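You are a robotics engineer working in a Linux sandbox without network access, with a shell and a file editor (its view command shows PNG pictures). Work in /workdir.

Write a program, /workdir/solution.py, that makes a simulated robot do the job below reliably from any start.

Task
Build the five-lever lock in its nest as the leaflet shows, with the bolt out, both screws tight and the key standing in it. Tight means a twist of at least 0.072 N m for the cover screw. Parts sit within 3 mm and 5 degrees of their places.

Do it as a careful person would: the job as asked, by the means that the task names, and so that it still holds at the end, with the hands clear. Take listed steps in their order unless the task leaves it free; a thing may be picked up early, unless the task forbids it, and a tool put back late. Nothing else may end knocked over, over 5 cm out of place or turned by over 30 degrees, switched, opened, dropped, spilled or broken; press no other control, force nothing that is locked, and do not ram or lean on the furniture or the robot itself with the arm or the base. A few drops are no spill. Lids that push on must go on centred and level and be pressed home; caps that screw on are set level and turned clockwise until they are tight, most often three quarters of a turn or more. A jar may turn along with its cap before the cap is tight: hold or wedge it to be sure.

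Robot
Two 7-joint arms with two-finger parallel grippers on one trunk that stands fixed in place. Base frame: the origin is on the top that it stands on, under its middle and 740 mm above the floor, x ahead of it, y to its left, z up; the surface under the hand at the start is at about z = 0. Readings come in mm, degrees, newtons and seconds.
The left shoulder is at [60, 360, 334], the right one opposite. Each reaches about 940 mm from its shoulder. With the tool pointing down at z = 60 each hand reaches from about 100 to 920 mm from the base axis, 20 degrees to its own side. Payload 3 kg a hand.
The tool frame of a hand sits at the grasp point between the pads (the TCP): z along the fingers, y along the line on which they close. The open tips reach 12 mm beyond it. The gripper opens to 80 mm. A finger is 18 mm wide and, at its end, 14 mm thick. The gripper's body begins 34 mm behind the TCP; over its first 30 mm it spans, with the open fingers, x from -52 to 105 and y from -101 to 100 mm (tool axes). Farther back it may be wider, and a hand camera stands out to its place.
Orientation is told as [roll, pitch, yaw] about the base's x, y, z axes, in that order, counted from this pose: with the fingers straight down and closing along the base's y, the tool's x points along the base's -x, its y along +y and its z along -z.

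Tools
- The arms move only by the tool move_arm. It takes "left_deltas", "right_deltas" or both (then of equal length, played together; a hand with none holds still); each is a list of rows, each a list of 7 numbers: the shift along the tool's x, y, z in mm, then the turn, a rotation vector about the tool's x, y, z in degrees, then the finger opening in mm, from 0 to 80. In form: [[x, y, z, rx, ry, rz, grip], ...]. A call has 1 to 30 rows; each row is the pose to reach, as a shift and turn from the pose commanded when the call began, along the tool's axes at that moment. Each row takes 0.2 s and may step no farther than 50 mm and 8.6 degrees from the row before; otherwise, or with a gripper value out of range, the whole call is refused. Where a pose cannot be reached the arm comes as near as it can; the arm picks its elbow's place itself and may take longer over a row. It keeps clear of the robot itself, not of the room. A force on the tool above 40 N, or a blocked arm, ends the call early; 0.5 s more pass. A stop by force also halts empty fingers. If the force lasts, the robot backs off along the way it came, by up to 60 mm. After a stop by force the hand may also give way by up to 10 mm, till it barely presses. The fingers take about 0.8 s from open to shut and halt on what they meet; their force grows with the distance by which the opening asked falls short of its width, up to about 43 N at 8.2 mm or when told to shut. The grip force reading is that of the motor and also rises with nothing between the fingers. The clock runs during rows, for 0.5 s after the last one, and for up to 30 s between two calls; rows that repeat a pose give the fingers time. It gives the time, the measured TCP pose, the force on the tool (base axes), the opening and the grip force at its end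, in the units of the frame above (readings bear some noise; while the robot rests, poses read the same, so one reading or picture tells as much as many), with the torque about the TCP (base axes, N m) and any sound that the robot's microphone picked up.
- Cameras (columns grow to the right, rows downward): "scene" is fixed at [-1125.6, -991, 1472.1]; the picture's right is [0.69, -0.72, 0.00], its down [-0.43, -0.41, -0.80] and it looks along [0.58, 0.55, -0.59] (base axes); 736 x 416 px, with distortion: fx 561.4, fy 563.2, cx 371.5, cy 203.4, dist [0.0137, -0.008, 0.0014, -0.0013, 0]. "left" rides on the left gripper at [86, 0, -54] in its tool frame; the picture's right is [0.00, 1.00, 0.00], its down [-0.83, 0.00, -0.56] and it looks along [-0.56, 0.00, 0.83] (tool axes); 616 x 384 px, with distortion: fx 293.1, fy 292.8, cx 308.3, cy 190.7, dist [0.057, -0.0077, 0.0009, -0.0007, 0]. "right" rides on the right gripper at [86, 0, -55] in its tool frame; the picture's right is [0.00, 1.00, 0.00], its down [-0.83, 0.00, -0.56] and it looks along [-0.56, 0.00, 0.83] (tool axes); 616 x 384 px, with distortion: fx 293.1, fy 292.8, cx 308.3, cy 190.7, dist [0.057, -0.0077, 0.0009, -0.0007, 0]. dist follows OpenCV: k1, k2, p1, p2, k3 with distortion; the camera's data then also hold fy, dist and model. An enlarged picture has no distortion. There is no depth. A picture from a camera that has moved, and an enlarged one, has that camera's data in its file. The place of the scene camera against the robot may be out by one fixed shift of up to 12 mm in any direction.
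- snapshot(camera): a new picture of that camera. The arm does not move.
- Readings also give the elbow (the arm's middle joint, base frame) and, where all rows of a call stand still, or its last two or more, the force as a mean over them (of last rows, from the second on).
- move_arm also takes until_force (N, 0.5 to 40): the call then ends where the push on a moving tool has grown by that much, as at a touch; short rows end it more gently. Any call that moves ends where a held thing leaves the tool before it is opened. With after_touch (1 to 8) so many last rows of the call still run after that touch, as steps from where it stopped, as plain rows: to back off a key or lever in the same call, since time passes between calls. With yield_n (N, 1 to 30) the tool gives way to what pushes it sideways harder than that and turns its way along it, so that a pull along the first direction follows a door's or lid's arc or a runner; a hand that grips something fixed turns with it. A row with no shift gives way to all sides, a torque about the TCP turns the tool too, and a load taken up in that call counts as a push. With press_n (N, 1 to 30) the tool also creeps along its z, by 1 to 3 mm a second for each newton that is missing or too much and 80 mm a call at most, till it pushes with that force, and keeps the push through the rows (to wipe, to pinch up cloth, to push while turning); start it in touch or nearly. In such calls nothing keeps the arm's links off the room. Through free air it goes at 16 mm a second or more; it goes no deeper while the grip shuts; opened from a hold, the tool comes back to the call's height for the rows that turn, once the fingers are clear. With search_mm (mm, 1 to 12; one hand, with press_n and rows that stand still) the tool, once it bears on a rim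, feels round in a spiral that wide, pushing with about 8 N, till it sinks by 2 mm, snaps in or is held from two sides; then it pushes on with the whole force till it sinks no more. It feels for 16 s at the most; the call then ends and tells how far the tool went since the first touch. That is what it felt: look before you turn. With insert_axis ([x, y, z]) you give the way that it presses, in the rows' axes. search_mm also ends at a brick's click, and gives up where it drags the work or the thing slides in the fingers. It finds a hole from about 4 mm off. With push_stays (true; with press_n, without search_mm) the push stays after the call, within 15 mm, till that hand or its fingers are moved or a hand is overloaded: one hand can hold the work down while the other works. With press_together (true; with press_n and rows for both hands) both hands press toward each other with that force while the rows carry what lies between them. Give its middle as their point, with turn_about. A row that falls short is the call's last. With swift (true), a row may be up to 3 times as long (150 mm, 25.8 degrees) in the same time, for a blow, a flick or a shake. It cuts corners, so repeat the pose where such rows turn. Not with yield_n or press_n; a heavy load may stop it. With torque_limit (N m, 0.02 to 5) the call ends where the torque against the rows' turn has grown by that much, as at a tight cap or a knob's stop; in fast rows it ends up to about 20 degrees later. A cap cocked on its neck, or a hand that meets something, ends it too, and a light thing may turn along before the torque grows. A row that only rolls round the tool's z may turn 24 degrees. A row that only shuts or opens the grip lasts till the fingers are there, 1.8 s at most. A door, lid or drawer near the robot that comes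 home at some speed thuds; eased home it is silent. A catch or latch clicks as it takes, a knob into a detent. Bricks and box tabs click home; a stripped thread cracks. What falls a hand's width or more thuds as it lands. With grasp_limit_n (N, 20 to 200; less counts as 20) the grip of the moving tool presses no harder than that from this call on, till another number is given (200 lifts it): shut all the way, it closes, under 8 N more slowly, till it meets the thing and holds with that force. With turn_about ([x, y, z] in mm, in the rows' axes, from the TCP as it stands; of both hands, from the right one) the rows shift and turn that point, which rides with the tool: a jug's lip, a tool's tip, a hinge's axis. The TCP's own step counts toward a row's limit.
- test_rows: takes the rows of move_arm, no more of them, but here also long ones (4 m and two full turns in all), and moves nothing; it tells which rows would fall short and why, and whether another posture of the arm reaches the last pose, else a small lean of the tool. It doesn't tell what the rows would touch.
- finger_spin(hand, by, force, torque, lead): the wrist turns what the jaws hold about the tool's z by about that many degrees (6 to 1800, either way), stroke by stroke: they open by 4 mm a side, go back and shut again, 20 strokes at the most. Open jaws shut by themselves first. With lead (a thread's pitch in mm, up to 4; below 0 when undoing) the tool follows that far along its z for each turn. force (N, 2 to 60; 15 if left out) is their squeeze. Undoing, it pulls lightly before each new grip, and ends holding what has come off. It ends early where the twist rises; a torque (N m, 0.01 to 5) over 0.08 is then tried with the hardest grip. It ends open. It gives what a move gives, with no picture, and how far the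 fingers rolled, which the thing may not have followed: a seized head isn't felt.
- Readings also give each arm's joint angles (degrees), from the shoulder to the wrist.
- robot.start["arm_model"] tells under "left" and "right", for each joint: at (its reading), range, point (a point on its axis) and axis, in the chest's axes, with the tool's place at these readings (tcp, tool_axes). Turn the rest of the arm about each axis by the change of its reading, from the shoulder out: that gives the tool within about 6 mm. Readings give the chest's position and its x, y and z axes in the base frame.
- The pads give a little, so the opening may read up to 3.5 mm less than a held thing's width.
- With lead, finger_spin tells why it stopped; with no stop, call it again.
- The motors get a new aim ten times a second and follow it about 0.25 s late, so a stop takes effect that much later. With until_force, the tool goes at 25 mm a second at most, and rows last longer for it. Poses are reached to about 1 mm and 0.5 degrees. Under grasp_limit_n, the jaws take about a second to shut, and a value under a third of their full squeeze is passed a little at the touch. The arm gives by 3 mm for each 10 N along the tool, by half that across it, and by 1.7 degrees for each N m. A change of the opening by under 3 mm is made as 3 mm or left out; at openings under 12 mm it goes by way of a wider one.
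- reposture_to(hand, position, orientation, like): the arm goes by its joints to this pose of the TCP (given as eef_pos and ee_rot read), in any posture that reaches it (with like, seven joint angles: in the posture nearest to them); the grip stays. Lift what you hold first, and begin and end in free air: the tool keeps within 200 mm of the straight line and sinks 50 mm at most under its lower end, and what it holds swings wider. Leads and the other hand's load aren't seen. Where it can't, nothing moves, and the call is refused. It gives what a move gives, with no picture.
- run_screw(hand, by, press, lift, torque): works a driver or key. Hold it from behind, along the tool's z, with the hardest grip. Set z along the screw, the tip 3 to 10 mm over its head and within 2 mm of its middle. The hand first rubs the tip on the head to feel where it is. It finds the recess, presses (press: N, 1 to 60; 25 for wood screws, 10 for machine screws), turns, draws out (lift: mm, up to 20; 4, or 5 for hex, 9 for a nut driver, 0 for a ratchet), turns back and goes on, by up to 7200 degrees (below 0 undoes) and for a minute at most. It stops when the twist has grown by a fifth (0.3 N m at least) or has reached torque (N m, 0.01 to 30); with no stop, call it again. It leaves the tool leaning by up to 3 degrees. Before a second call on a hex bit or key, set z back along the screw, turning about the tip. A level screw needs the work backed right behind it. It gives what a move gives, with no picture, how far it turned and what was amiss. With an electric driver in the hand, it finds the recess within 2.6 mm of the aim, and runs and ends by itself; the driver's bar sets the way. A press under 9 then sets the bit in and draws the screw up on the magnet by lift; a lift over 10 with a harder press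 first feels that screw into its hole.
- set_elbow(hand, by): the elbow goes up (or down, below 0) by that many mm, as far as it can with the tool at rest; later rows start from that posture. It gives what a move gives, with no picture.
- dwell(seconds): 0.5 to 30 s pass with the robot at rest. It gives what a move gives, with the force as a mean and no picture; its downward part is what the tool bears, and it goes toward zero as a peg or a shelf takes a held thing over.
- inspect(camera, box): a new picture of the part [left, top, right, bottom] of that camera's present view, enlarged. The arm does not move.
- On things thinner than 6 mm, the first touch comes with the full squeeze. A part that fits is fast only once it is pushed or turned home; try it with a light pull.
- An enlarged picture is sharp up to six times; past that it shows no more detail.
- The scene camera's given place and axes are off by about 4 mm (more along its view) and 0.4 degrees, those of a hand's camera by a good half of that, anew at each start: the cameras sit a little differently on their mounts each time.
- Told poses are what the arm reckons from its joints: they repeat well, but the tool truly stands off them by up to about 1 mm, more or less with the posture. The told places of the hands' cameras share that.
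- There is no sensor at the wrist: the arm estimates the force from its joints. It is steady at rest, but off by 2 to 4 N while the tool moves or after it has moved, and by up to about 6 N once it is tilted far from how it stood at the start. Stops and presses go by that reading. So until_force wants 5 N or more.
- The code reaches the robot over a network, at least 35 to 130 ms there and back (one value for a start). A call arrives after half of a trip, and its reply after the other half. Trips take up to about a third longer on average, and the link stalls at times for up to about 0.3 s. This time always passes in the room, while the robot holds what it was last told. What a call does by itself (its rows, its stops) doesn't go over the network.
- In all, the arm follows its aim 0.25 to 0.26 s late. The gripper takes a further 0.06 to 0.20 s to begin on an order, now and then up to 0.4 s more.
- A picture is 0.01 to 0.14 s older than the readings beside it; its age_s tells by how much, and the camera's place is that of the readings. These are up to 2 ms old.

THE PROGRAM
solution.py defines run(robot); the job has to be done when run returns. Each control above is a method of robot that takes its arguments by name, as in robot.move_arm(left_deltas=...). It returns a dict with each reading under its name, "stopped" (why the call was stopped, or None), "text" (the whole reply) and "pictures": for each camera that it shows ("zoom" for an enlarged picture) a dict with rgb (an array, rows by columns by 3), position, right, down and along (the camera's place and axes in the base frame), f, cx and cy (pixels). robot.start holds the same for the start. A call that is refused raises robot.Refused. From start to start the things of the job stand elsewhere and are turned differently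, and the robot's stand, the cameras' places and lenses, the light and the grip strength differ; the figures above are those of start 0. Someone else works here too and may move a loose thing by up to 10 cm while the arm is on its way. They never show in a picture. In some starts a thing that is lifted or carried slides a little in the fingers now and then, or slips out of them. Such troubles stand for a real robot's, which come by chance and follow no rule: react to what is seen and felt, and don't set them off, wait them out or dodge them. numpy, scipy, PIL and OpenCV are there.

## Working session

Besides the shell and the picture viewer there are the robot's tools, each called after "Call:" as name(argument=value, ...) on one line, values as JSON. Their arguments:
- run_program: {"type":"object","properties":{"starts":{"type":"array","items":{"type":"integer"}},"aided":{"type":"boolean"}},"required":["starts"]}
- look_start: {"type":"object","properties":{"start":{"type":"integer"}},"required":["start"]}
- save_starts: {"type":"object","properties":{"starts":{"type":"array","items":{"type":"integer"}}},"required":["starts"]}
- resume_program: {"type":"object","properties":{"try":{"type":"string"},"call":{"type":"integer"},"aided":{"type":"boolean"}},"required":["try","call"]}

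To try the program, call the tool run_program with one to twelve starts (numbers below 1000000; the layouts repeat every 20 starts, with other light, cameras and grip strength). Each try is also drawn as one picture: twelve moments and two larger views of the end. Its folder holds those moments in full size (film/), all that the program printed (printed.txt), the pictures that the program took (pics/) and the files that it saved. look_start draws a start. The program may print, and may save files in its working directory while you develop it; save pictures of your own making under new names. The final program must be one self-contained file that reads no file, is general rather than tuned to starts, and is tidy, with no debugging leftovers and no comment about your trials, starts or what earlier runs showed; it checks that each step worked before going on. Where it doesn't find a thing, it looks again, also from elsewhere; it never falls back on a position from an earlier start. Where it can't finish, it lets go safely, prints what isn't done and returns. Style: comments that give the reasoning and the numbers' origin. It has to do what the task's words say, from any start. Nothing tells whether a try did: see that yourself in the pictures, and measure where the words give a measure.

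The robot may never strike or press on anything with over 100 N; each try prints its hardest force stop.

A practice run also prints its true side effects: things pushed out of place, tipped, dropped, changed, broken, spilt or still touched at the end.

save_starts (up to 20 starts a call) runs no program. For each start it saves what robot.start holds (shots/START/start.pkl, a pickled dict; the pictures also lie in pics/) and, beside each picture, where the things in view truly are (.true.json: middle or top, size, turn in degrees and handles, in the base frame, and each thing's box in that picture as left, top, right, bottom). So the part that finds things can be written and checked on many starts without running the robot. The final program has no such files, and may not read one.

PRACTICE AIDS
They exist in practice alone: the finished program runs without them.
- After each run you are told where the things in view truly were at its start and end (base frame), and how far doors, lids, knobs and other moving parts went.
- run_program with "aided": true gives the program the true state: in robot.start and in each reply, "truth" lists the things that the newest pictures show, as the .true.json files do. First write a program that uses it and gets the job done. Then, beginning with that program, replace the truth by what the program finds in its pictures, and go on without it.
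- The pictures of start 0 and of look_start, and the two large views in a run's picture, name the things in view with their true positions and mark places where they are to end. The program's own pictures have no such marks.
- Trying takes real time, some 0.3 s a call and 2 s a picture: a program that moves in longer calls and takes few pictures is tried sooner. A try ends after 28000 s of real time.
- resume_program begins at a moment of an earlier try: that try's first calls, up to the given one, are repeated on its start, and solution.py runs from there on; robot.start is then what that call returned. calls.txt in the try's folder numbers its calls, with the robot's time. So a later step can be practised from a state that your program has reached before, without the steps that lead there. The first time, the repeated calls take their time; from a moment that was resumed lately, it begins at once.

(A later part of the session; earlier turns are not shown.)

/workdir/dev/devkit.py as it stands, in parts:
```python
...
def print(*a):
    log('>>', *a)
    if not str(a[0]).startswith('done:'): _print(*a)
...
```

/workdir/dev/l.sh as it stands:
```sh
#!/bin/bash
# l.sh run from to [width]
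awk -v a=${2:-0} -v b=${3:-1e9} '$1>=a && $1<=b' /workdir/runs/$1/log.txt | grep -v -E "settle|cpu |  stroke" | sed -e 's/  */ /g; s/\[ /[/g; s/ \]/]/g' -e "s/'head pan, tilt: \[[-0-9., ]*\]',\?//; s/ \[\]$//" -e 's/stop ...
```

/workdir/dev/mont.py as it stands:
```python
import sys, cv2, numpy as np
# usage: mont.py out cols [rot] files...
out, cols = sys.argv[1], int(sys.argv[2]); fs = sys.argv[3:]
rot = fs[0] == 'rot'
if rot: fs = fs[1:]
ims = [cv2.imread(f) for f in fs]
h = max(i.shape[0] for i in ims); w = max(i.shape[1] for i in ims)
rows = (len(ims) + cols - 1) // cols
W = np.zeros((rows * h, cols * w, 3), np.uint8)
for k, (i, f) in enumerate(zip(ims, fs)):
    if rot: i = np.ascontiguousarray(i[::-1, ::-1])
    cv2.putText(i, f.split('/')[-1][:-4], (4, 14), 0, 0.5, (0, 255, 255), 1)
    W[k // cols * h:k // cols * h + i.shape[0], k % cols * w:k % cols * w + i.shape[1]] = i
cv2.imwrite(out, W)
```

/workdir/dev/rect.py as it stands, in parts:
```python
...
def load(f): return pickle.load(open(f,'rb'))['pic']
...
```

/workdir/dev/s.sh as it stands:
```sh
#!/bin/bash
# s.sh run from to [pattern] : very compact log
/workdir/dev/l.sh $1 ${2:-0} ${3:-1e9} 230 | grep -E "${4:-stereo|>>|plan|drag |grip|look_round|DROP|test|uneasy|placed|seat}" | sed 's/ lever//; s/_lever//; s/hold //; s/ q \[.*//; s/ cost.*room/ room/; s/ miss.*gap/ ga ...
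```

Call:
run_program(starts=[153,154,155,156,157,158])

```text
start 153: the program ran to its end; ended at 1087 s after 553 calls; force stops 0; side effects: none; picture: runs/056_start153/film.png
truly, at the start (base frame, mm): deadbolt middle [256.0, -80.0, 9.0], turned -105.0 degrees; red-dot lever middle [307.0, 299.0, 13.0], turned -1.0 degrees; green-dot lever middle [310.0, 468.0, 13.0], turned -3.0 degrees; white-dot lever middle [309.0, 238.0, 13.0], turned 7.0 degrees; blue-dot lever middle [310.0, 413.0, 13.0], turned -1.0 degrees; black-dot lever middle [310.0, 354.0, 13.0], turned 3.0 degrees; keyhole curtain middle [202.0, 200.0, 9.0], turned -86.0 degrees; lock cover middle [380.0, -62.0, 7.0], turned -81.0 degrees; lever key middle [266.0, -273.0, 41.0], turned -90.0 degrees; leaflet middle [509.0, 328.0, 133.0], turned -88.0 degrees; yellow screwdriver middle [544.0, -65.0, 15.0], turned -66.0 degrees; lock case middle [303.0, 98.0, 20.0], turned -90.0 degrees
truly, at the end (base frame, mm): deadbolt middle [316.0, 113.0, 20.0], turned -90.0 degrees; lock cover middle [304.0, 98.0, 37.0], turned -90.0 degrees; lever key middle [266.0, -273.0, 41.0], turned -90.0 degrees; leaflet middle [509.0, 328.0, 133.0], turned -88.0 degrees; white box front wall middle [353.0, -825.0, 2.0], turned to -0.0 degrees (shut 90.0, open 0.0); white box wall top middle [353.0, -795.0, 2.0], turned to -0.0 degrees (shut 90.0, open 0.0); white box inner wall middle [353.0, -766.0, 2.0], turned to -0.0 degrees (shut 90.0, open 0.0); white box middle [353.0, -923.0, 2.0], turned -180.0 degrees; white box right front ear middle [240.0, -826.0, 2.0], turned to -0.0 degrees (shut 90.0, open 0.0); white box left front ear middle [466.0, -826.0, 2.0], turned to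 -0.0 degrees (shut 90.0, open 0.0); white box right side middle [240.0, -923.0, 2.0], turned to -0.0 degrees (shut 90.0, open 0.0)
truly, parts that move: white box right front ear turns from 90 (shut) to 0 (open) degrees: -0 at the start, -0 to -0 on the way, -0 at the end; white box right side turns from 90 (shut) to 0 (open) degrees: -0 at the start, -0 to -0 on the way, -0 at the end; white box front wall turns from 90 (shut) to 0 (open) degrees: -0 at the start, -0 to -0 on the way, -0 at the end; white box wall top turns from 90 (shut) to 0 (open) degrees: -0 at the start, -0 to -0 on the way, -0 at the end; white box inner wall turns from 90 (shut) to 0 (open) degrees: -0 at the start, -0 to -0 on the way, -0 at the end; white box left front ear turns from 90 (shut) to 0 (open) degrees: -0 at the start, -0 to -0 on the way, -0 at the end
no hand can grasp the screw 2
no hand can grasp the screw 2
the screw 2 was not found
could not put in the screw 2
not done: put in the screw 2, tighten the screw 1, tighten the screw 2, put in the key

start 154: the program ran to its end; ended at 704 s after 476 calls; force stops 0; side effects: none; picture: runs/056_start154/film.png
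truly, at the start (base frame, mm): deadbolt middle [152.0, -236.0, 9.0], turned 119.0 degrees; red-dot lever middle [310.0, 248.0, 13.0], turned 2.0 degrees; green-dot lever middle [310.0, 418.0, 13.0], turned -3.0 degrees; white-dot lever middle [304.0, 190.0, 13.0], turned -3.0 degrees; blue-dot lever middle [310.0, 363.0, 13.0], turned -1.0 degrees; black-dot lever middle [310.0, 304.0, 13.0], turned 3.0 degrees; keyhole curtain middle [362.0, -412.0, 9.0], turned -5.0 degrees; lock cover middle [386.0, -277.0, 7.0], turned -92.0 degrees; lever key middle [266.0, -323.0, 41.0], turned -90.0 degrees; cover screw middle [412.0, -211.0, 4.0], turned 146.0 degrees; leaflet middle [597.0, 225.0, 133.0], turned -85.0 degrees; stock carton middle [650.0, -390.0, 45.0], turned -95.0 degrees; yellow screwdriver middle [527.0, -146.0, 15.0], turned -99.0 degrees
truly, at the end (base frame, mm): deadbolt middle [315.0, 62.0, 20.0], turned -90.0 degrees; lock cover middle [303.0, 48.0, 37.0], turned -90.0 degrees; lever key middle [285.0, 47.0, 49.0], turned -88.0 degrees; cover screw middle [334.0, 1.0, 28.0], turned -147.0 degrees; lock case middle [303.0, 48.0, 20.0], turned -90.0 degrees; leaflet middle [597.0, 225.0, 133.0], turned -85.0 degrees; yellow screwdriver middle [527.0, -146.0, 15.0], turned -99.0 degrees; white box inner wall middle [353.0, -816.0, 2.0], turned to -0.0 degrees (shut 90.0, open 0.0); white box wall top middle [353.0, -845.0, 2.0], turned to -0.0 degrees (shut 90.0, open 0.0); white box front wall middle [353.0, -875.0, 2.0], turned to -0.0 degrees (shut 90.0, open 0.0); white box right front ear middle [240.0, -876.0, 2.0], turned to -0.0 degrees (shut 90.0, open 0.0); white box left front ear middle [466.0, -876.0, 2.0], turned to -0.0 degrees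 (shut 90.0, open 0.0)
truly, parts that move: white box left side turns from 90 (shut) to 0 (open) degrees: -0 at the start, -0 to -0 on the way, -0 at the end; white box right side turns from 90 (shut) to 0 (open) degrees: -0 at the start, -0 to -0 on the way, -0 at the end; white box inner wall turns from 90 (shut) to 0 (open) degrees: -0 at the start, -0 to -0 on the way, -0 at the end; white box wall top turns from 90 (shut) to 0 (open) degrees: -0 at the start, -0 to -0 on the way, -0 at the end; white box front wall turns from 90 (shut) to 0 (open) degrees: -0 at the start, -0 to -0 on the way, -0 at the end; white box right front ear turns from 90 (shut) to 0 (open) degrees: -0 at the start, -0 to -0 on the way, -0 at the end; white box left front ear turns from 90 (shut) to 0 (open) degrees: -0 at the start, -0 to -0 on the way, -0 at the end
the green lever slipped out of the fingers
the left arm was stopped on its way
not done:

start 155: the program ran to its end; ended at 711 s after 485 calls; force stops 0; side effects: none; picture: runs/056_start155/film.png
truly, at the start (base frame, mm): deadbolt middle [193.0, -95.0, 9.0], turned 15.0 degrees; red-dot lever middle [310.0, 298.0, 13.0], turned 2.0 degrees; green-dot lever middle [310.0, 467.0, 13.0], turned -3.0 degrees; white-dot lever middle [310.0, 241.0, 13.0], turned 1.0 degrees; blue-dot lever middle [310.0, 413.0, 13.0], turned -1.0 degrees; black-dot lever middle [310.0, 354.0, 13.0], turned 3.0 degrees; keyhole curtain middle [399.0, 290.0, 9.0], turned 115.0 degrees; lock cover middle [370.0, -61.0, 7.0], turned -102.0 degrees; lever key middle [266.0, -273.0, 41.0], turned -90.0 degrees; cover screw middle [171.0, -18.0, 4.0], turned -7.0 degrees; cover screw middle [414.0, -27.0,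 4.0], turned 72.0 degrees; yellow screwdriver middle [528.0, -34.0, 15.0], turned -88.0 degrees; leaflet middle [599.0, 327.0, 133.0], turned -97.0 degrees; stock carton middle [650.0, -340.0, 45.0], turned -95.0 degrees; lock case middle [303.0, 98.0, 20.0], turned -90.0 degrees
truly, at the end (base frame, mm): deadbolt middle [315.0, 113.0, 20.0], turned -90.0 degrees; lock cover middle [303.0, 98.0, 37.0], turned -90.0 degrees; lever key middle [284.0, 97.0, 49.0], turned -90.0 degrees; cover screw middle [272.0, 145.0, 28.0], turned 134.0 degrees; cover screw middle [334.0, 51.0, 28.0], turned -39.0 degrees; lock case middle [303.0, 98.0, 20.0], turned -90.0 degrees; yellow screwdriver middle [528.0, -34.0, 15.0], turned -88.0 degrees; leaflet middle [599.0, 327.0, 133.0], turned -97.0 degrees

start 156: the program ran to its end; ended at 1031 s after 728 calls; force stops 0; side effects: none; picture: runs/056_start156/film.png
truly, at the start (base frame, mm): deadbolt middle [151.0, -233.0, 9.0], turned -26.0 degrees; red-dot lever middle [310.0, 248.0, 13.0], turned 2.0 degrees; green-dot lever middle [310.0, 417.0, 13.0], turned -3.0 degrees; white-dot lever middle [306.0, 191.0, 13.0], turned 2.0 degrees; blue-dot lever middle [310.0, 363.0, 13.0], turned -1.0 degrees; black-dot lever middle [310.0, 304.0, 13.0], turned 3.0 degrees; keyhole curtain middle [134.0, -56.0, 9.0], turned 47.0 degrees; lock cover middle [358.0, -234.0, 7.0], turned -61.0 degrees; lever key middle [266.0, -323.0, 41.0], turned -90.0 degrees; leaflet middle [576.0, 303.0, 133.0], turned -106.0 degrees; stock carton middle [650.0, -390.0, 45.0], turned -95.0 degrees; yellow screwdriver middle [511.0, -82.0, 15.0], turned -69.0 degrees; lock case middle [303.0, 48.0, 20.0],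 turned -90.0 degrees
truly, at the end (base frame, mm): deadbolt middle [315.0, 64.0, 20.0], turned -91.0 degrees; lock cover middle [303.0, 48.0, 37.0], turned -90.0 degrees; lever key middle [284.0, 47.0, 49.0], turned -90.0 degrees; cover screw middle [334.0, 1.0, 28.0], turned 51.0 degrees; lock case middle [303.0, 48.0, 20.0], turned -90.0 degrees; leaflet middle [576.0, 303.0, 133.0], turned -106.0 degrees; yellow screwdriver middle [511.0, -82.0, 15.0], turned -69.0 degrees; white box inner wall middle [353.0, -816.0, 2.0], turned to -0.0 degrees (shut 90.0, open 0.0); white box wall top middle [353.0, -845.0, 2.0], turned to -0.0 degrees (shut 90.0, open 0.0); white box front wall middle [353.0, -875.0, 2.0], turned to -0.0 degrees (shut 90.0, open 0.0); white box right front ear middle [240.0, -876.0, 2.0], turned to -0.0 degrees (shut 90.0, open 0.0); white box left front ear middle [466.0, -876.0, 2.0], turned to -0.0 degrees (shut 90.0, open 0.0)
truly, parts that move: white box inner wall turns from 90 (shut) to 0 (open) degrees: -0 at the start, -0 to -0 on the way, -0 at the end; white box left front ear turns from 90 (shut) to 0 (open) degrees: -0 at the start, -0 to -0 on the way, -0 at the end; white box front wall turns from 90 (shut) to 0 (open) degrees: -0 at the start, -0 to -0 on the way, -0 at the end; white box wall top turns from 90 (shut) to 0 (open) degrees: -0 at the start, -0 to -0 on the way, -0 at the end; white box right front ear turns from 90 (shut) to 0 (open) degrees: -0 at the start, -0 to -0 on the way, -0 at the end
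the green lever slipped out of the fingers
the cover does not look seated
the screw 1 has slid too far in the fingers
the right arm was stopped on its way
the screw 2 does not look seated
the left arm was stopped on its way
not done:

start 157: the program ran to its end; ended at 860 s after 352 calls; force stops 0; side effects: none; picture: runs/056_start157/film.png
truly, at the start (base frame, mm): deadbolt middle [98.0, -94.0, 9.0], turned 158.0 degrees; red-dot lever middle [310.0, 148.0, 13.0], turned 2.0 degrees; green-dot lever middle [310.0, 318.0, 13.0], turned -3.0 degrees; white-dot lever middle [310.0, 91.0, 13.0], turned 1.0 degrees; blue-dot lever middle [310.0, 263.0, 13.0], turned -1.0 degrees; black-dot lever middle [310.0, 204.0, 13.0], turned 3.0 degrees; keyhole curtain middle [404.0, -70.0, 9.0], turned -91.0 degrees; lock cover middle [339.0, -337.0, 7.0], turned -78.0 degrees; lever key middle [266.0, -423.0, 41.0], turned -90.0 degrees; cover screw middle [186.0, -366.0, 3.0], turned -72.0 degrees; cover screw middle [193.0, -165.0, 4.0], turned 119.0 degrees; leaflet middle [594.0, 120.0, 133.0], turned -98.0 degrees; yellow screwdriver middle [461.0, -238.0, 15.0], turned -97.0 degrees; stock carton middle [650.0, -490.0, 45.0], turned -95.0 degrees; lock case middle [303.0, -52.0, 20.0], turned -90.0 degrees
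truly, at the end (base frame, mm): deadbolt middle [316.0, -36.0, 20.0], turned -90.0 degrees; red-dot lever middle [321.0, -63.0, 15.0], turned -88.0 degrees; green-dot lever middle [320.0, -62.0, 20.0], turned -89.0 degrees; white-dot lever middle [321.0, -62.0, 22.0], turned -89.0 degrees; blue-dot lever middle [322.0, -50.0, 17.0], turned -85.0 degrees; black-dot lever middle [310.0, 204.0, 13.0], turned 3.0 degrees; keyhole curtain middle [404.0, -70.0, 9.0], turned -91.0 degrees; lock cover middle [339.0, -337.0, 7.0], turned -78.0 degrees; lever key middle [266.0, -423.0, 41.0], turned -90.0 degrees; cover screw middle [186.0, -366.0, 3.0], turned -72.0 degrees; cover screw middle [193.0, -165.0, 4.0], turned 119.0 degrees; lock case middle [303.0, -52.0, 20.0], turned -90.0 degrees; leaflet middle [594.0, 120.0, 133.0], turned -98.0 degrees; yellow screwdriver middle [461.0, -238.0, 15.0], turned -97.0 degrees
truly, parts that move: white box inner wall turns from 90 (shut) to 0 (open) degrees: -0 at the start, -0 to -0 on the way, -0 at the end
the bolt does not look seated
the green lever slipped out of the fingers
the blue lever is not where it was
no hand can grasp the blue lever
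no hand can grasp the blue lever
no hand can grasp the blue lever
no hand can grasp the blue lever
no hand can grasp the blue lever
no hand can grasp the blue lever
no hand can grasp the blue lever
no hand can grasp the blue lever
no hand can grasp the blue lever
no hand can grasp the blue lever
the blue lever needs another grasp
could not put in the blue lever
not done: put in the blue lever, put in the black lever, put in the curtain, put in the cover, put in the screw 1, put in the screw 2, tighten the screw 1, tighten the screw 2, put in the key

start 158: the program ran to its end; ended at 703 s after 488 calls; force stops 0; side effects: none; picture: runs/056_start158/film.png
truly, at the start (base frame, mm): deadbolt middle [174.0, -70.0, 9.0], turned 2.0 degrees; red-dot lever middle [310.0, 248.0, 13.0], turned 2.0 degrees; green-dot lever middle [310.0, 417.0, 13.0], turned -3.0 degrees; white-dot lever middle [317.0, 186.0, 13.0], turned 0.0 degrees; blue-dot lever middle [310.0, 363.0, 13.0], turned -1.0 degrees; black-dot lever middle [310.0, 304.0, 13.0], turned 3.0 degrees; keyhole curtain middle [283.0, -67.0, 9.0], turned -18.0 degrees; lock cover middle [262.0, -165.0, 7.0], turned 89.0 degrees; lever key middle [266.0, -323.0, 41.0], turned -90.0 degrees; cover screw middle [233.0, -405.0, 4.0], turned 109.0 degrees; cover screw middle [187.0, 39.0, 4.0], turned 55.0 degrees; yellow screwdriver middle [508.0, -106.0, 15.0], turned -82.0 degrees; leaflet middle [546.0, 275.0, 133.0], turned -76.0 degrees; lock case middle [303.0, 48.0, 20.0], turned -90.0 degrees; stock carton middle [650.0, -390.0, 45.0], turned -95.0 degrees
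truly, at the end (base frame, mm): deadbolt middle [315.0, 62.0, 20.0], turned -90.0 degrees; lock cover middle [303.0, 48.0, 37.0], turned -90.0 degrees; lever key middle [284.0, 47.0, 49.0], turned -88.0 degrees; lock case middle [303.0, 48.0, 20.0], turned -90.0 degrees; yellow screwdriver middle [508.0, -106.0, 15.0], turned -82.0 degrees; leaflet middle [546.0, 275.0, 133.0], turned -76.0 degrees; white box inner wall middle [353.0, -816.0, 2.0], turned to -0.0 degrees (shut 90.0, open 0.0); white box wall top middle [353.0, -845.0, 2.0], turned to -0.0 degrees (shut 90.0, open 0.0); white box front wall middle [353.0, -875.0, 2.0], turned to -0.0 degrees (shut 90.0, open 0.0); white box right front ear middle [240.0, -876.0, 2.0], turned to -0.0 degrees (shut 90.0, open 0.0); white box left front ear middle [466.0, -876.0, 2.0], turned to -0.0 degrees (shut 90.0, open 0.0)
truly, parts that move: white box inner wall turns from 90 (shut) to 0 (open) degrees: -0 at the start, -0 to -0 on the way, -0 at the end; white box wall top turns from 90 (shut) to 0 (open) degrees: -0 at the start, -0 to -0 on the way, -0 at the end; white box front wall turns from 90 (shut) to 0 (open) degrees: -0 at the start, -0 to -0 on the way, -0 at the end; white box right front ear turns from 90 (shut) to 0 (open) degrees: -0 at the start, -0 to -0 on the way, -0 at the end; white box left front ear turns from 90 (shut) to 0 (open) degrees: -0 at the start, -0 to -0 on the way, -0 at the end
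the bolt slipped out of the fingers
```

```bash
cd /workdir; dev/s.sh 056_start153 600 1100 "stereo|>>|plan|drag |grip|look_round|test|uneasy|placed|seat|=====|limber|awkward|screw_2" 170 | head -80
```

```text
 615.5 111_screw_2_stereo q 0.53 [60.45 -269.42 0.12 173.89 0.87 12.04] TILTED (flat 0.37)
 615.5 look_round 0.76
 615.5 >> no hand can grasp the screw 2
 647.4 112_round_screw_2 truth
 647.4 113_screw_2 q 0.61 [63.98 -270.54 8.54 170.99 -13.9 12.01] 
 647.4 114_screw_2 q 0.30 [275.95 -243.2 30.88 2.33 76.24 -5.26] 
 647.4 115_screw_2 q 0.33 [281.74 -239.44 8.25 -4.25 80.9 6.61] 
 667.7 116_screw_2_stereo q 0.60 [61.93 -269.89 -0.06 170.36 1.14 12.] TILTED (flat 0.34)
 667.7 look_round 0.77
 672.1 117_round_screw_2 truth
 672.1 118_screw_2 q 0.41 [245.16 59.42 29.24 178.47 21.75 4.1] 
 672.1 119_screw_2 q 0.36 [251.38 67.82 8.65 71.24 52.72 -87.] 
 672.1 120_screw_2 q 0.33 [246.52 83.79 30.44 -60.95 56.3 77.16] 
 691.4 121_screw_2_stereo q 0.37 [250.22 67.44 7.45 180. -0.06 -0.01] flat
 691.4 122_screw_2_stereo q 0.36 [250.92 67.27 10.15 70.14 52.31 -88.16] flat
 691.4 look_round
 699.1 123_round_screw_2 truth
 699.1 124_screw_2 q 0.42 [281.47 -285.1 15.88 -5.77 19.18 30.62] 
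 699.1 125_screw_2 q 0.48 [280.1 -195.65 8.76 -60.28 59.55 75.7] 
 699.1 126_screw_2 q 0.32 [298.67 -275.81 37.86 10.15 18.55 -56.89] 
 721.1 127_screw_2_stereo q 0.43 [280.3 -284.93 12.91 -5.72 19.08 31.85] TILTED (flat 0.20)
 721.1 128_screw_2_stereo q 0.53 [277.44 -193.53 1.71 -62.24 57.93 78.25] flat
 721.1 look_round
 726.3 129_round_screw_2 truth
 726.3 130_screw_2 q 0.49 [519.98 -52.82 33.98 -48.25 36.69 98.99] 
 726.3 131_screw_2 q 0.59 [517.33 20.19 16.15 50.29 12.17 -145.5] 
 726.3 132_screw_2 q 0.54 [489.54 7.98 38.44 -29.32 -5.61 168.3] 
 752.4 133_screw_2_stereo q 0.47 [512.02 16.82 30.37 50.52 12.48 -145.39] TILTED (flat 0.25)
 752.4 134_screw_2_stereo q 0.45 [494.72 11.51 21.11 31.14 2.42 -171.12] TILTED (flat 0.17)
 752.4 135_screw_2_stereo q 0.39 [525.11 -52.19 18.85 -69.24 52.99 87.04] flat
 752.4 look_round
 759.4 136_round_screw_2 truth
 759.4 137_screw_2 q 0.36 [252.04 66.34 7.24 65.78 55.69 -82.82] 
 759.4 138_screw_2 q 0.43 [251.58 130.49 7.55 -2.95 76.31 4.13] 
 759.4 139_screw_2 q 0.35 [250.18 84.11 12.12 -53.48 36.63 98.65] 
 780.5 140_screw_2_stereo q 0.48 [252.37 129.63 5.9 -0.93 76.96 1.17] flat
 780.5 141_screw_2_stereo q 0.28 [252.98 64.91 3.47 65.77 55.52 -82.69] flat
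 780.5 look_round
 801.0 142_round_screw_2 truth
 801.0 143_screw_2 q 0.39 [428.38 201.98 30.21 176.79 20.14 -0.74] 
 801.0 144_screw_2 q 0.28 [274.47 152.49 34.15 72.96 17.17 -138.12] 
 818.2 145_screw_2_stereo q 0.40 [426.04 200.64 55.17 174.34 0.12 -1.86] TILTED (flat 0.32)
 818.2 look_round
 824.5 146_round_screw_2 truth
 824.5 147_screw_2 q 0.52 [286.35 483.71 36.4 -48.22 20.94 132.35] 
 824.5 148_screw_2 q 0.36 [52.59 439.29 15.86 -0.79 19.99 4.45] 
 824.5 149_screw_2 q 0.35 [52. 439.22 15.86 4.54 19.65 -25.73] 
 844.5 150_screw_2_stereo q 0.45 [297.56 487.59 7.21 -40.74 24.47 130.86] TILTED (flat 0.36)
 844.5 151_screw_2_stereo q 0.38 [49.24 439.06 6.86 -0.79 19.99 4.45] TILTED (flat 0.12)
 844.5 look_round
 844.5 >> no hand can grasp the screw 2
 844.5 test left  (row 16: meets the other arm; short by 15.0 mm;AP)
 887.9 152_round_screw_2 truth
 887.9 153_screw_2 q 0.28 [56.81 -282.76 37.86 12.38 17.36 -70.24] 
 887.9 154_screw_2 q 0.36 [77.83 -281.46 30.51 43.82 67.26 -57.3] 
 887.9 155_screw_2 q 0.35 [275.89 -247.61 30.4 6.24 80.23 -6.15] 
 907.5 156_screw_2_stereo q 0.21 [73.84 -280.39 13.96 44.79 67.45 -56.3] flat
 907.5 look_round
 909.8 limber right 0.4 [12. -51. 13. 158. 17. 96. 16.] [26. -50. 0. 159. 11. 94. 25.] 
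 913.0 157_round_screw_2 truth
 913.0 158_screw_2 q 0.37 [251.37 67.42 8.74 67.6 53.49 -86.55] 
 913.0 159_screw_2 q 0.33 [252.5 94.48 7.21 -64.34 57.24 76.78] 
 913.0 160_screw_2 q 0.42 [242.45 93.88 35.81 46.57 11.04 -140.8] 
 933.2 161_screw_2_stereo q 0.34 [251.57 67.72 7.95 68.3 53.68 -85.88] flat
 933.2 162_screw_2_stereo q 0.35 [235.58 80.09 63.57 47.43 13.25 -143.64] TILTED (flat 0.24)
 933.2 look_round
 939.8 163_round_screw_2 truth
 939.8 164_screw_2 q 0.45 [272.38 -284.79 9.49 77.81 73.08 -67.4] 
 939.8 165_screw_2 q 0.48 [279.53 -195.17 7.41 -61.04 59.09 75.95] 
 939.8 166_screw_2 q 0.34 [439.58 -419.14 30.36 -177.84 0.38 -4.71] 
 959.2 167_screw_2_stereo q 0.30 [276.85 -285.51 22.16 61.76 58.23 -77.66] flat
 959.2 168_screw_2_stereo q 0.53 [277. -193.02 0.72 -60.73 58.94 76.32] flat
 959.2 look_round
 964.1 169_round_screw_2 truth
 964.1 170_screw_2 q 0.47 [519.53 -52.63 35.31 -50.29 40.22 98.52] 
 964.1 171_screw_2 q 0.51 [491.96 10.1 30.19 147.98 102.25 1.42] 
 964.1 172_screw_2 q 0.49 [518.9 -51.88 37.2 33.61 -4.36 -168.02] 
 984.1 173_screw_2_stereo q 0.48 [493.76 11.4 24.13 -179.99 -0.04 -0.03] flat
 984.1 174_screw_2_stereo q 0.44 [525.69 -51.81 19.73 -31.97 3.22 174.32] TILTED (flat 0.19)
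 984.1 look_round
```

```bash
cd /workdir; dev/s.sh 056_start157 0 480 "stereo|>>|plan|drag |grip|look_round|test|uneasy|placed|seat|=====|_blue|_bolt|_green" 170 | head -90
```

```text
 10.1 ===== put in bolt t 10.1
 10.1 plan bolt right (-39.35, 0, 12) pitch 20 yaw 69 -> -180 lean 20 room 8.2 8.0 
 32.6 008_bolt q 0.91 [98.02 -93.24 -0.38 -0. 0.51 158.6] 
 34.0 009_bolt_stereo q 0.85 [97.98 -93.2 0.74 -0.12 0.27 158.63] flat
 40.0 grip short -0.1 gap 35.8 32.9
 51.3 012_bolt_held q 0.88 [315.69 -34.71 37.54 0.1 0.01 -89.6] change [0.92 -0.2 0.51 -0.33 -0.24 -0.08]
 56.8 seat off [0.52 -0.3 -1.99]
 59.4 013_bolt q 0.91 [315.6 -34.29 10.9 0.66 -0.34 -90.36] 
 59.4 placed bolt off [-1.82 0.73 -1.51 0.64 0.2 -0.45]
 59.4 >> the bolt does not look seated
 71.0 014_round_bolt truth
 71.0 015_bolt q 0.94 [315.35 -35.82 10.76 0.14 0.44 -90.16] 
 74.4 016_bolt_stereo q 0.96 [315.43 -35.83 10.28 0.19 0.37 -90.16] flat
 74.4 look_round 1.89
 74.4 >> done: put in the bolt
 74.4 ===== put in red t 74.4
 74.4 plan red right (-47, 0, 1) pitch 20 yaw -178 -> 92 lean 20 room 5.5 0.9 
 85.9 019_red_stereo q 0.98 [332.91 144.42 12.96 -0.04 -0.08 2.15] flat
 91.1 grip short 0.7 gap 22.8 32.8
 108.0 seat off [-0.38 -0.71 0.4]
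 110.4 placed red off [-0.22 0.47 0.94 0.56 -0.91 1.4]
 110.4 >> done: put in the red
 110.4 ===== put in green t 110.4
 110.4 plan green right (-47, 0, 1) pitch -10 yaw 177 -> 92 lean 10 room 2.6 1.0 
 118.7 024_green q 0.95 [333.49 312.95 12.89 0.18 -0.4 -3.05] 
 120.0 025_green_stereo q 0.95 [333.14 313.34 12.23 0.28 -0.1 -2.87] flat
 125.1 grip short -0.4 gap 23.0 33.4
 128.1 >> the green slipped out of the fingers
 138.4 026_round_green truth
 138.4 027_green q 0.95 [340.23 252.78 15.91 2.12 -1.01 -11.83] 
 141.3 028_green_stereo q 0.71 [340.55 253.06 13.1 -0.02 0.02 -12.03] flat
 141.3 look_round 1.37
 141.3 plan green left (-47, 0, 1) pitch 20 yaw -12 -> -88 lean 20 room 1.9 1.0 
 163.1 029_green q 0.90 [339.69 253.17 15.22 0.68 0.5 -11.72] 
 164.5 030_green_stereo q 0.89 [339.8 253.11 14.88 0.26 -0.21 -11.83] flat
 171.3 grip short -0.3 gap 23.2 32.1
 180.4 033_green_held q 0.96 [319.32 -85.93 39.24 0.37 0.34 -87.14] change [-1.05 -0.15 -0.93 -0.65 0.32 -0.53]
 188.2 seat caught [-0.09 0.94 1.45]
 193.1 seat off [-0.49 1.54 0.65]
 195.7 034_green q 0.95 [316. -84.61 19.06 0.69 -0.26 -88.74] 
 195.7 placed green off [0.14 0.14 2.2 0.66 0.28 1.13]
 195.7 >> done: put in the green
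 195.7 ===== put in white t 195.7
 195.7 plan white left (-47, 0, 1) pitch 20 yaw 1 -> -88 lean 20 room 5.3 1.1 
 203.0 036_white_stereo q 0.96 [332.36 85.89 13.09 0.28 -0.08 1.2] flat
 208.2 grip short -0.5 gap 22.8 33.0
 221.6 seat off [0.01 0.15 0.73]
 224.5 placed white off [-0.63 0.4 2.42 0.36 0.4 1.39]
 224.5 >> done: put in the white
 224.5 ===== put in blue t 224.5
 224.5 plan blue left (-47, 0, 1) pitch 30 yaw 0 -> -88 lean 30 room 7.2 1.1 
 230.4 041_blue NONE 
 230.4 >> the blue is not where it was
 235.7 042_round_blue truth
 235.7 043_blue q 0.34 [333.68 255.02 60.79 -132.17 -73.36 -39.7] 
 235.7 044_round_blue truth
 235.7 045_blue q 0.30 [307.58 316.43 30.59 -90.14 135.02 -64.42] 
 235.7 046_blue q 0.70 [304.94 241.46 34.96 -113.99 -40.8 113.47] 
 247.5 047_blue_stereo q 0.61 [305.16 243.06 42.85 -114.07 -41.3 113.34] TILTED (flat 0.19)
 247.5 look_round 0.65
 250.3 048_round_blue truth
 250.3 049_blue q 0.98 [505.07 269.19 60.33 49.97 -106.74 -42.06] 
 253.1 050_blue_stereo q 0.58 [493.95 271.48 89.56 45.19 -108.05 -38.85] TILTED (flat 0.29)
 253.1 look_round 1.17
 258.4 051_round_blue truth
 258.4 052_blue q 0.51 [118.65 316.86 73.03 -144.9 16.12 -79.59] 
 258.4 053_blue q 0.45 [289.26 305.11 41.93 87.9 -92.97 -52.64] 
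 258.4 054_blue q 0.50 [298.1 303.98 14.14 97.36 -89.31 -57.99] 
 265.1 055_blue_stereo q 0.33 [121.05 316.66 88.12 -145.72 15.99 -79.2] TILTED (flat 0.24)
 265.1 056_blue_stereo q 0.14 [309.05 305.48 -3.62 -127.6 126.96 -0.] flat
 265.1 057_blue_stereo q 0.42 [298.59 307.13 11.73 85.88 -93.63 -50.84] TILTED (flat 0.23)
 265.1 look_round
 265.1 drag blue left [27. 46.77 0.] from [491.86 292.18 108.41] yaw 0 lean 0 0
 311.3 058_round_blue truth
 311.3 059_blue q 0.51 [538.02 258.57 31.62 130.43 -66.11 -74.47] 
 311.3 060_blue q 0.36 [504.01 263.85 47.62 42.05 -94.7 -34.39] 
 311.3 061_round_blue truth
 311.3 062_blue q 0.52 [541.79 317.38 41.75 -114.69 -86.33 54.05] 
 311.3 063_blue q 0.34 [531.09 297.68 47.44 -54.73 100.64 -69.58] 
 311.3 064_blue q 0.31 [498.57 266.96 41.74 53.22 -102.52 -34.77] 
 324.3 065_blue_stereo q 0.23 [550. 254.49 20.35 160.63 -81.22 0.] flat
 324.3 066_blue_stereo q 0.39 [541.42 317.51 44.46 -114.12 -85.89 54.58] TILTED (flat 0.34)
 324.3 067_blue_stereo q 0.29 [503.3 264.35 76.37 42.16 -95.23 -34.67] TILTED (flat 0.20)
 324.3 look_round
 328.0 068_round_blue truth
 328.0 069_blue q 0.79 [512.51 266.66 48.2 58.82 -107.42 -59.57] 
 331.1 070_blue_stereo q 0.63 [527.7 264.81 11.52 59.08 -108.76 -59.1] TILTED (flat 0.31)
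 331.1 look_round 1.25
 331.1 >> no hand can grasp the blue
 363.3 071_round_blue truth
```

```bash
cd /workdir/runs/056_start157; ls | head -80 | tr '\n' ' '; python3 ../../dev/mont.py /tmp/m.png 3 027*.jpg 029*.jpg 030*.jpg 033*.jpg 034*.jpg 041*.jpg
```

```text
001_case.jpg 001_case.pkl 002_key.jpg 002_key.pkl 003_key.jpg 003_key.pkl 004_screw_1.jpg 004_screw_1.pkl 005_screw_2.jpg 005_screw_2.pkl 006_panorama.jpg 006_panorama.pkl 007_panorama.jpg 007_panorama.pkl 008_bolt.jpg 008_bolt.pkl 009_bolt_stereo.jpg 009_bolt_stereo.pkl 010_case_first.jpg 010_case_first.pkl 011_case.jpg 011_case.pkl 012_bolt_held.jpg 012_bolt_held.pkl 013_bolt.jpg 013_bolt.pkl 014_round_bolt.jpg 014_round_bolt.pkl 015_bolt.jpg 015_bolt.pkl 016_bolt_stereo.jpg 016_bolt_stereo.pkl 017_case.jpg 017_case.pkl 018_red_lever.jpg 018_red_lever.pkl 019_red_lever_stereo.jpg 019_red_lever_stereo.pkl 020_case_first.jpg 020_case_first.pkl 021_case.jpg 021_case.pkl 022_red_lever_held.jpg 022_red_lever_held.pkl 023_red_lever.jpg 023_red_lever.pkl 024_green_lever.jpg 024_green_lever.pkl 025_green_lever_stereo.jpg 025_green_lever_stereo.pkl 026_round_green_lever.jpg 026_round_green_lever.pkl 027_green_lever.jpg 027_green_lever.pkl 028_green_lever_stereo.jpg 028_green_lever_stereo.pkl 029_green_lever.jpg 029_green_lever.pkl 030_green_lever_stereo.jpg 030_green_lever_stereo.pkl 031_case_first.jpg 031_case_first.pkl 032_case.jpg 032_case.pkl 033_green_lever_held.jpg 033_green_lever_held.pkl 034_green_lever.jpg 034_green_lever.pkl 035_white_lever.jpg 035_white_lever.pkl 036_white_lever_stereo.jpg 036_white_lever_stereo.pkl 037_case_first.jpg 037_case_first.pkl 038_case.jpg 038_case.pkl 039_white_lever_held.jpg 039_white_lever_held.pkl 040_white_lever.jpg 040_white_lever.pkl 
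```

View /tmp/m.png

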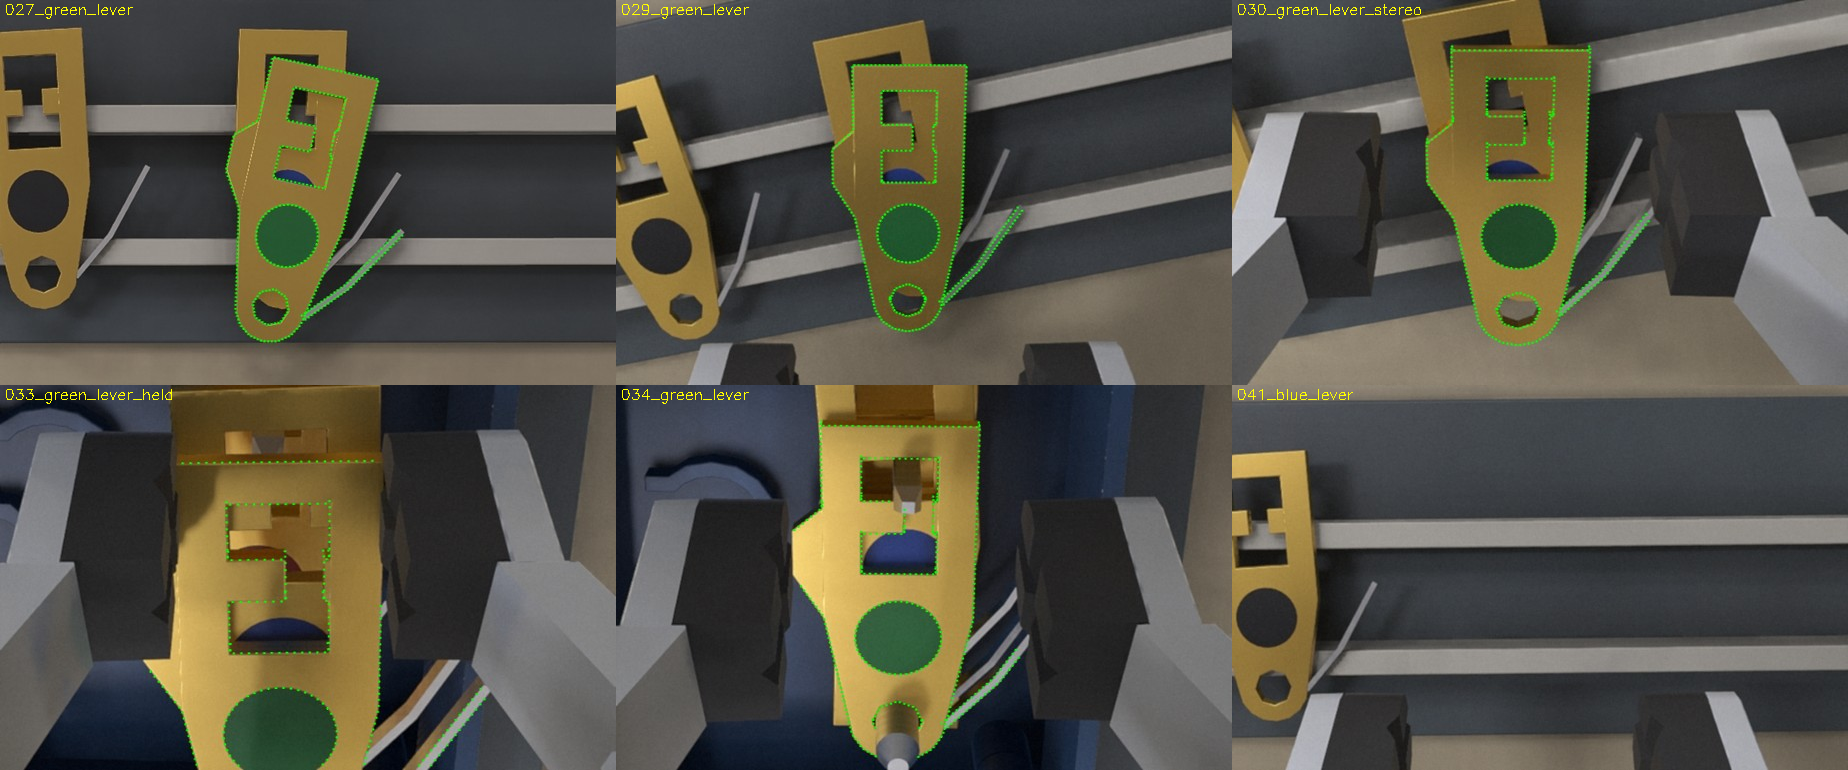

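```bash
cd /workdir; dev/l.sh 056_start153 0 12 200 | head -40; dev/s.sh 056_start153 330 616 "stereo|>>|plan|drag |grip|look_round|test|uneasy|placed|seat|=====|limber|awkward|screw_2" 170 | head -70
```

```text
 9.5 calibrate left [0.86 -1.8 -2.55 0.04 0.22 0.05] q 1.00
 337.1 058_screw_1_stereo q 0.73 [241.3 -355.58 4.25 -49.69 65.16 62.47] flat
 343.3 grip short 0.2 gap 15.2 18.6
 353.6 plan screw 1 right (0, 0, 1.5) pitch 50 yaw 60 -> 120 lean 27 room 2.5 2.2 
 360.2 limber right 1.9 [25. 23. 1. 136. -29. 67. -12.] [50. 26. -24. 137. -18. 63. -20.] 
 362.1 061_screw_1_stereo q 0.75 [371.36 -327.24 5.49 -42.01 68.76 52.71] flat
 368.5 grip short 0.3 gap 8.0 21.2
 373.7 limber right 1.0 [49. 14. -20. 151. -28. 37. -26.] [80. 20. -48. 152. -9. 34. -39.] 
 388.5 placed screw 1 off [-0.16 -0.08 -0.16 -0.11 -0.61 0.06]
 388.5 >> done: put in the screw 1
 388.5 ===== put in screw 2 t 388.5
 402.5 066_round_screw_2 truth
 402.5 067_screw_2 q 0.38 [428.04 201.88 30.2 172.91 47.54 0.15] 
 402.5 068_screw_2 q 0.29 [288.04 162.79 36.52 -45.06 18.42 129.75] 
 419.1 069_screw_2_stereo q 0.38 [427.76 201.84 32.09 179.99 0.5 0.] flat
 419.1 look_round
 423.8 070_round_screw_2 truth
 423.8 071_screw_2 q 0.59 [242.7 130.13 6.42 138.54 -1.86 -112.61] 
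 423.8 072_screw_2 q 0.36 [245.07 75.59 29.57 63.6 57.82 -82.74] 
 423.8 073_screw_2 q 0.36 [250.81 66.21 7.43 64.98 55. -83.48] 
 443.7 074_screw_2_stereo q 0.44 [249.14 124.41 -21.44 -139.94 -0.19 112.82] TILTED (flat 0.35)
 443.7 075_screw_2_stereo q 0.25 [252.32 63.84 1.37 65.87 55.46 -82.81] flat
 443.7 076_screw_2_stereo q 0.32 [250.71 66.77 7.09 64.45 56.45 -81.02] flat
 443.7 look_round
 451.0 077_round_screw_2 truth
 451.0 078_screw_2 q 0.50 [516.58 -52.45 37.11 32.91 -1.56 -168.31] 
 451.0 079_screw_2 q 0.49 [517.43 -53.23 34.48 -50.39 39.5 98.8] 
 451.0 080_screw_2 q 0.53 [487.59 7.28 37.84 30.13 2.66 -164.89] 
 469.7 081_screw_2_stereo q 0.41 [493.03 10.95 19.8 30.65 3.6 -166.07] TILTED (flat 0.23)
 469.7 082_screw_2_stereo q 0.41 [526.68 -52.98 9.45 -67.25 54.47 84.55] flat
 469.7 look_round
 475.3 083_round_screw_2 truth
 475.3 084_screw_2 q 0.40 [243.27 58.52 29.56 -178.86 -15.84 -5.66] 
 475.3 085_screw_2 q 0.39 [243.63 59.19 29.51 64.79 45.22 -97.11] 
 475.3 086_screw_2 q 0.31 [250.01 93.86 7.44 -63.89 57.39 81.37] 
 493.5 087_screw_2_stereo q 0.31 [249.11 67.85 4.82 180. -0.03 -0.] flat
 493.5 look_round
 501.1 088_round_screw_2 truth
 501.1 089_screw_2 q 0.53 [432.49 366.73 30.05 177.48 -10.49 -0.47] 
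 501.1 090_screw_2 q 0.38 [533.99 519.82 8.76 -58.24 60.46 73.21] 
 501.1 091_screw_2 q 0.35 [538.19 390.5 8.76 21.47 74.86 -26.99] 
 519.8 092_screw_2_stereo q 0.23 [533.99 519.82 8.76 -58.24 60.46 73.21] flat
 519.8 093_screw_2_stereo q 0.26 [545.78 387.54 -9.24 21.47 74.86 -26.99] flat
 519.8 094_screw_2_stereo q 0.49 [430.67 371.26 47.41 179.99 0.43 -0.04] flat
 519.8 look_round
 525.1 limber left 0.4 [-2. -1. -16. 130. -8. 75. -14.] [-2. -1. -16. 130. -8. 75. -14.] REFUSED
 528.0 limber left 0.4 [-5. -12. -19. 142. -8. 74. -6.] [-23. -11. -2. 142. -5. 74. -9.] 
 530.0 095_round_screw_2 truth
 530.0 096_screw_2 q 0.50 [286.48 483.28 36.44 -46.97 20.62 132.71] 
 530.0 097_screw_2 q 0.26 [221.13 491.85 30.15 -123.15 125.51 1.89] 
 530.0 098_screw_2 q 0.36 [52.61 439.13 15.86 0.79 19.99 -4.45] 
 548.7 099_screw_2_stereo q 0.38 [297.38 487.31 4.82 -88.51 35.12 111.27] flat
 548.7 100_screw_2_stereo q 0.37 [48.99 438.9 6.11 0.79 19.99 -4.45] TILTED (flat 0.13)
 548.7 look_round
 562.5 101_round_screw_2 truth
 562.5 102_screw_2 q 0.44 [289.76 -295.51 36.5 -26.26 31.4 74.27] 
 562.5 103_screw_2 q 0.51 [280.21 -195.28 7.65 -55.64 60.96 71.35] 
 562.5 104_screw_2 q 0.47 [280.21 -195.81 8.8 -59.03 58.73 75.8] 
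 582.5 105_screw_2_stereo q 0.51 [278.32 -193.52 2.34 -56.1 61.72 70.54] flat
 582.5 106_screw_2_stereo q 0.36 [280.84 -293.7 9.56 -52.08 63.92 65.49] flat
 582.5 look_round
 589.3 107_round_screw_2 truth
 589.3 108_screw_2 q 0.31 [50.3 -280.57 15.86 8.55 18.76 -48.49] 
 589.3 109_screw_2 q 0.39 [68.26 -272.11 30.23 127.79 113.85 -0.96] 
 589.3 110_screw_2 q 0.43 [270.91 -200.36 15.85 21.5 11.05 -124.54] 
 615.5 111_screw_2_stereo q 0.53 [60.45 -269.42 0.12 173.89 0.87 12.04] TILTED (flat 0.37)
 615.5 look_round 0.76
 615.5 >> no hand can grasp the screw 2
```

```bash
cd /workdir; head -40 runs/056_start153/log.txt | cut -c1-220; python3 - <<'E'
import json,glob
for f in sorted(glob.glob('shots/13/*.true.json')+glob.glob('shots/13/pics/*.true.json'))[:3]:
    for t in json.load(open(f)) if isinstance(json.load(open(f)),list) else json.load(open(f)).get('things',[]):
        if 'screw' in t['name']: print(f,t['name'],t.get('centre'))
E
ls runs/056_start153/*panorama*
```

```text
   9.5 calibrate left [ 0.86 -1.8  -2.55  0.04  0.22  0.05] q 1.00
  12.3 calibrate right [-1.15  0.76  2.72  0.33  0.1  -0.22] q 0.99
  12.3   survey leaflet [511.5  325.08   0.85   1.     0.82   3.19] merit 1.35 q 0.79
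  12.3   survey carton [ 648.25 -340.06   -0.23    0.14   -0.32   85.78] merit 1.56 q 0.96
  12.3   survey nest [301.53  96.58   0.03  -0.01  -0.   -90.11] merit 1.25 q 0.55
  12.3    001_case q 0.87 [301.33  96.74   0.22   0.05  -0.09 -89.9 ] 
  12.3   survey rack [305.84 350.39  -0.01  -0.19  -0.21 -89.87] merit 1.39 q 0.80
  12.3   survey red lever [328.16 290.77  12.03   0.02   0.03  -0.27] merit 1.45 q 0.87
  12.3   survey green lever [330.22 460.22  12.02   0.04   0.01  -2.72] merit 1.42 q 0.82
  12.3   survey white lever [330.4  232.97  12.03   0.01   0.02   7.27] merit 1.37 q 0.82
  12.3   survey blue lever [330.34 404.2   12.01   0.02  -0.    -0.31] merit 1.44 q 0.81
  12.3   survey black lever [330.44 348.35  12.02   0.03   0.02   2.72] merit 1.44 q 0.84
  12.3   survey cover [379.3  -61.59   0.35   0.44   0.1  -80.87] merit 1.65 q 0.95
  12.3   survey key block [ 263.2  -246.92   -0.01   -0.07   -0.04   89.89] merit 1.29 q 0.75
  12.3    002_key q 0.31 [ 265.35 -216.63    2.98    0.5    -0.74   93.93] 
  12.3    003_key q 0.85 [ 264.87 -272.67    2.83    0.15    0.34  -89.92] 
  12.3   survey screwdriver [ 19.43 -82.21   6.    61.3   70.54 -64.6 ] merit 0.69 q 0.37
  12.3   survey screwdriver [ 582.92 -159.99    6.06  -83.26   54.78   87.97] merit 1.35 q 0.90
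  12.3   survey bolt [ 255.61  -79.44   -0.05   -0.03   -0.02 -104.99] merit 1.22 q 0.78
  12.3   survey curtain [201.74 197.94   0.01  -0.01   0.01 -82.98] merit 1.18 q 0.66
  12.3   spots 0.13(419,114)
  12.3   spots 0.30(241,-355) 0.20(398,-599)
  12.3    004_screw_1 q 0.40 [420.32 117.9    4.49  53.93  62.94 -67.79] 
  12.3    005_screw_1 q 0.64 [ 241.07 -355.35    4.46  -49.47   65.28   62.17] 
  12.3    006_screw_2 q 0.49 [ 400.91 -601.07    4.53 -108.58    6.64  136.48] 
  12.3   spots 
  12.3   spots 
  12.3 ===== put in bolt t 12.3
  12.3 cpu 19
  12.3   plan bolt left hold (-39.35, 0, 12) pitch 20 yaw -15 -> 0 lean 20 cost 0.5 room 7.7 8.0 
  33.5    limber right 0.5 [ 30. -19. -10. 127.   8. 104.  20.] [-10. -20.  25. 126.  15. 106.  10.] 
  43.9    limber left 0.4 [ -5. -12.  32. 119.  20. 103.  24.] [ 29. -11.   1. 119.  17. 101.  29.] 
  48.0    009_bolt q 0.90 [ 254.56  -80.53   -1.18   -0.33   -0.07 -104.77] 
  49.3    010_bolt_stereo q 0.78 [ 254.63  -80.14   -0.21    0.12    0.11 -104.73] flat
  55.0   grip short -0.3 off [-0.06  0.16  0.37] left [265.9 -42.2  20.6] miss [-0.03  0.17 -0.35] F [0.1, -0.6, -0.2] gap 35.8 30.1 q [ 44  28  15 134  12  34  32] ['head pan, tilt: [1.6, 65.6]']
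  61.9    012_case q 0.87 [301.58  98.07   0.13  -0.01  -0.02 -89.82] change [-1.33  0.26 -0.08 -0.09  0.    0.08]
  61.9    013_bolt_held q 0.85 [312.84 112.33  38.54   0.61  -0.04 -90.08] change [-0.75  0.41  0.04 -0.22 -0.4   0.31] slid q 0.84 [-0.72  0.43  0.47  0.02 -0.4   0.29]
  63.7       settle [ 0.31  0.52 -0.01]
  64.5       settle [ 0.31 -0.38 -0.51]
  69.1    ! left [314.4 151.9  31.7] miss [-0.26 -0.22  1.27] F [1.6, -0.3, -0.9] gap 35.8 29.9 q [ 30  15   7 155  23  28  14] ['head pan, tilt: [1.6, 65.6]', "stopped in row 15 (left hand): the force on the tool change
shots/13/pics/000_left.true.json yellow screwdriver [544.0, -65.0, 15.0]
shots/13/pics/000_right.true.json yellow screwdriver [544.0, -65.0, 15.0]
shots/13/pics/000_scene.true.json yellow screwdriver [544.0, -65.0, 15.0]
runs/056_start153/007_panorama.jpg
runs/056_start153/007_panorama.pkl
runs/056_start153/008_panorama.jpg
runs/056_start153/008_panorama.pkl
```

```bash
cd /workdir/runs/056_start153; python3 ../../dev/mont.py /tmp/m.png 3 004*.jpg 006*.jpg 066*.jpg 077*.jpg 083*.jpg 088*.jpg; grep -h "screw" ../*start13/result* ../*start133/result* 2>/dev/null | head -3; ls ../ | grep -E "start(13|33|53|113|133)$"
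```

```text
049_start133
050_start133
```

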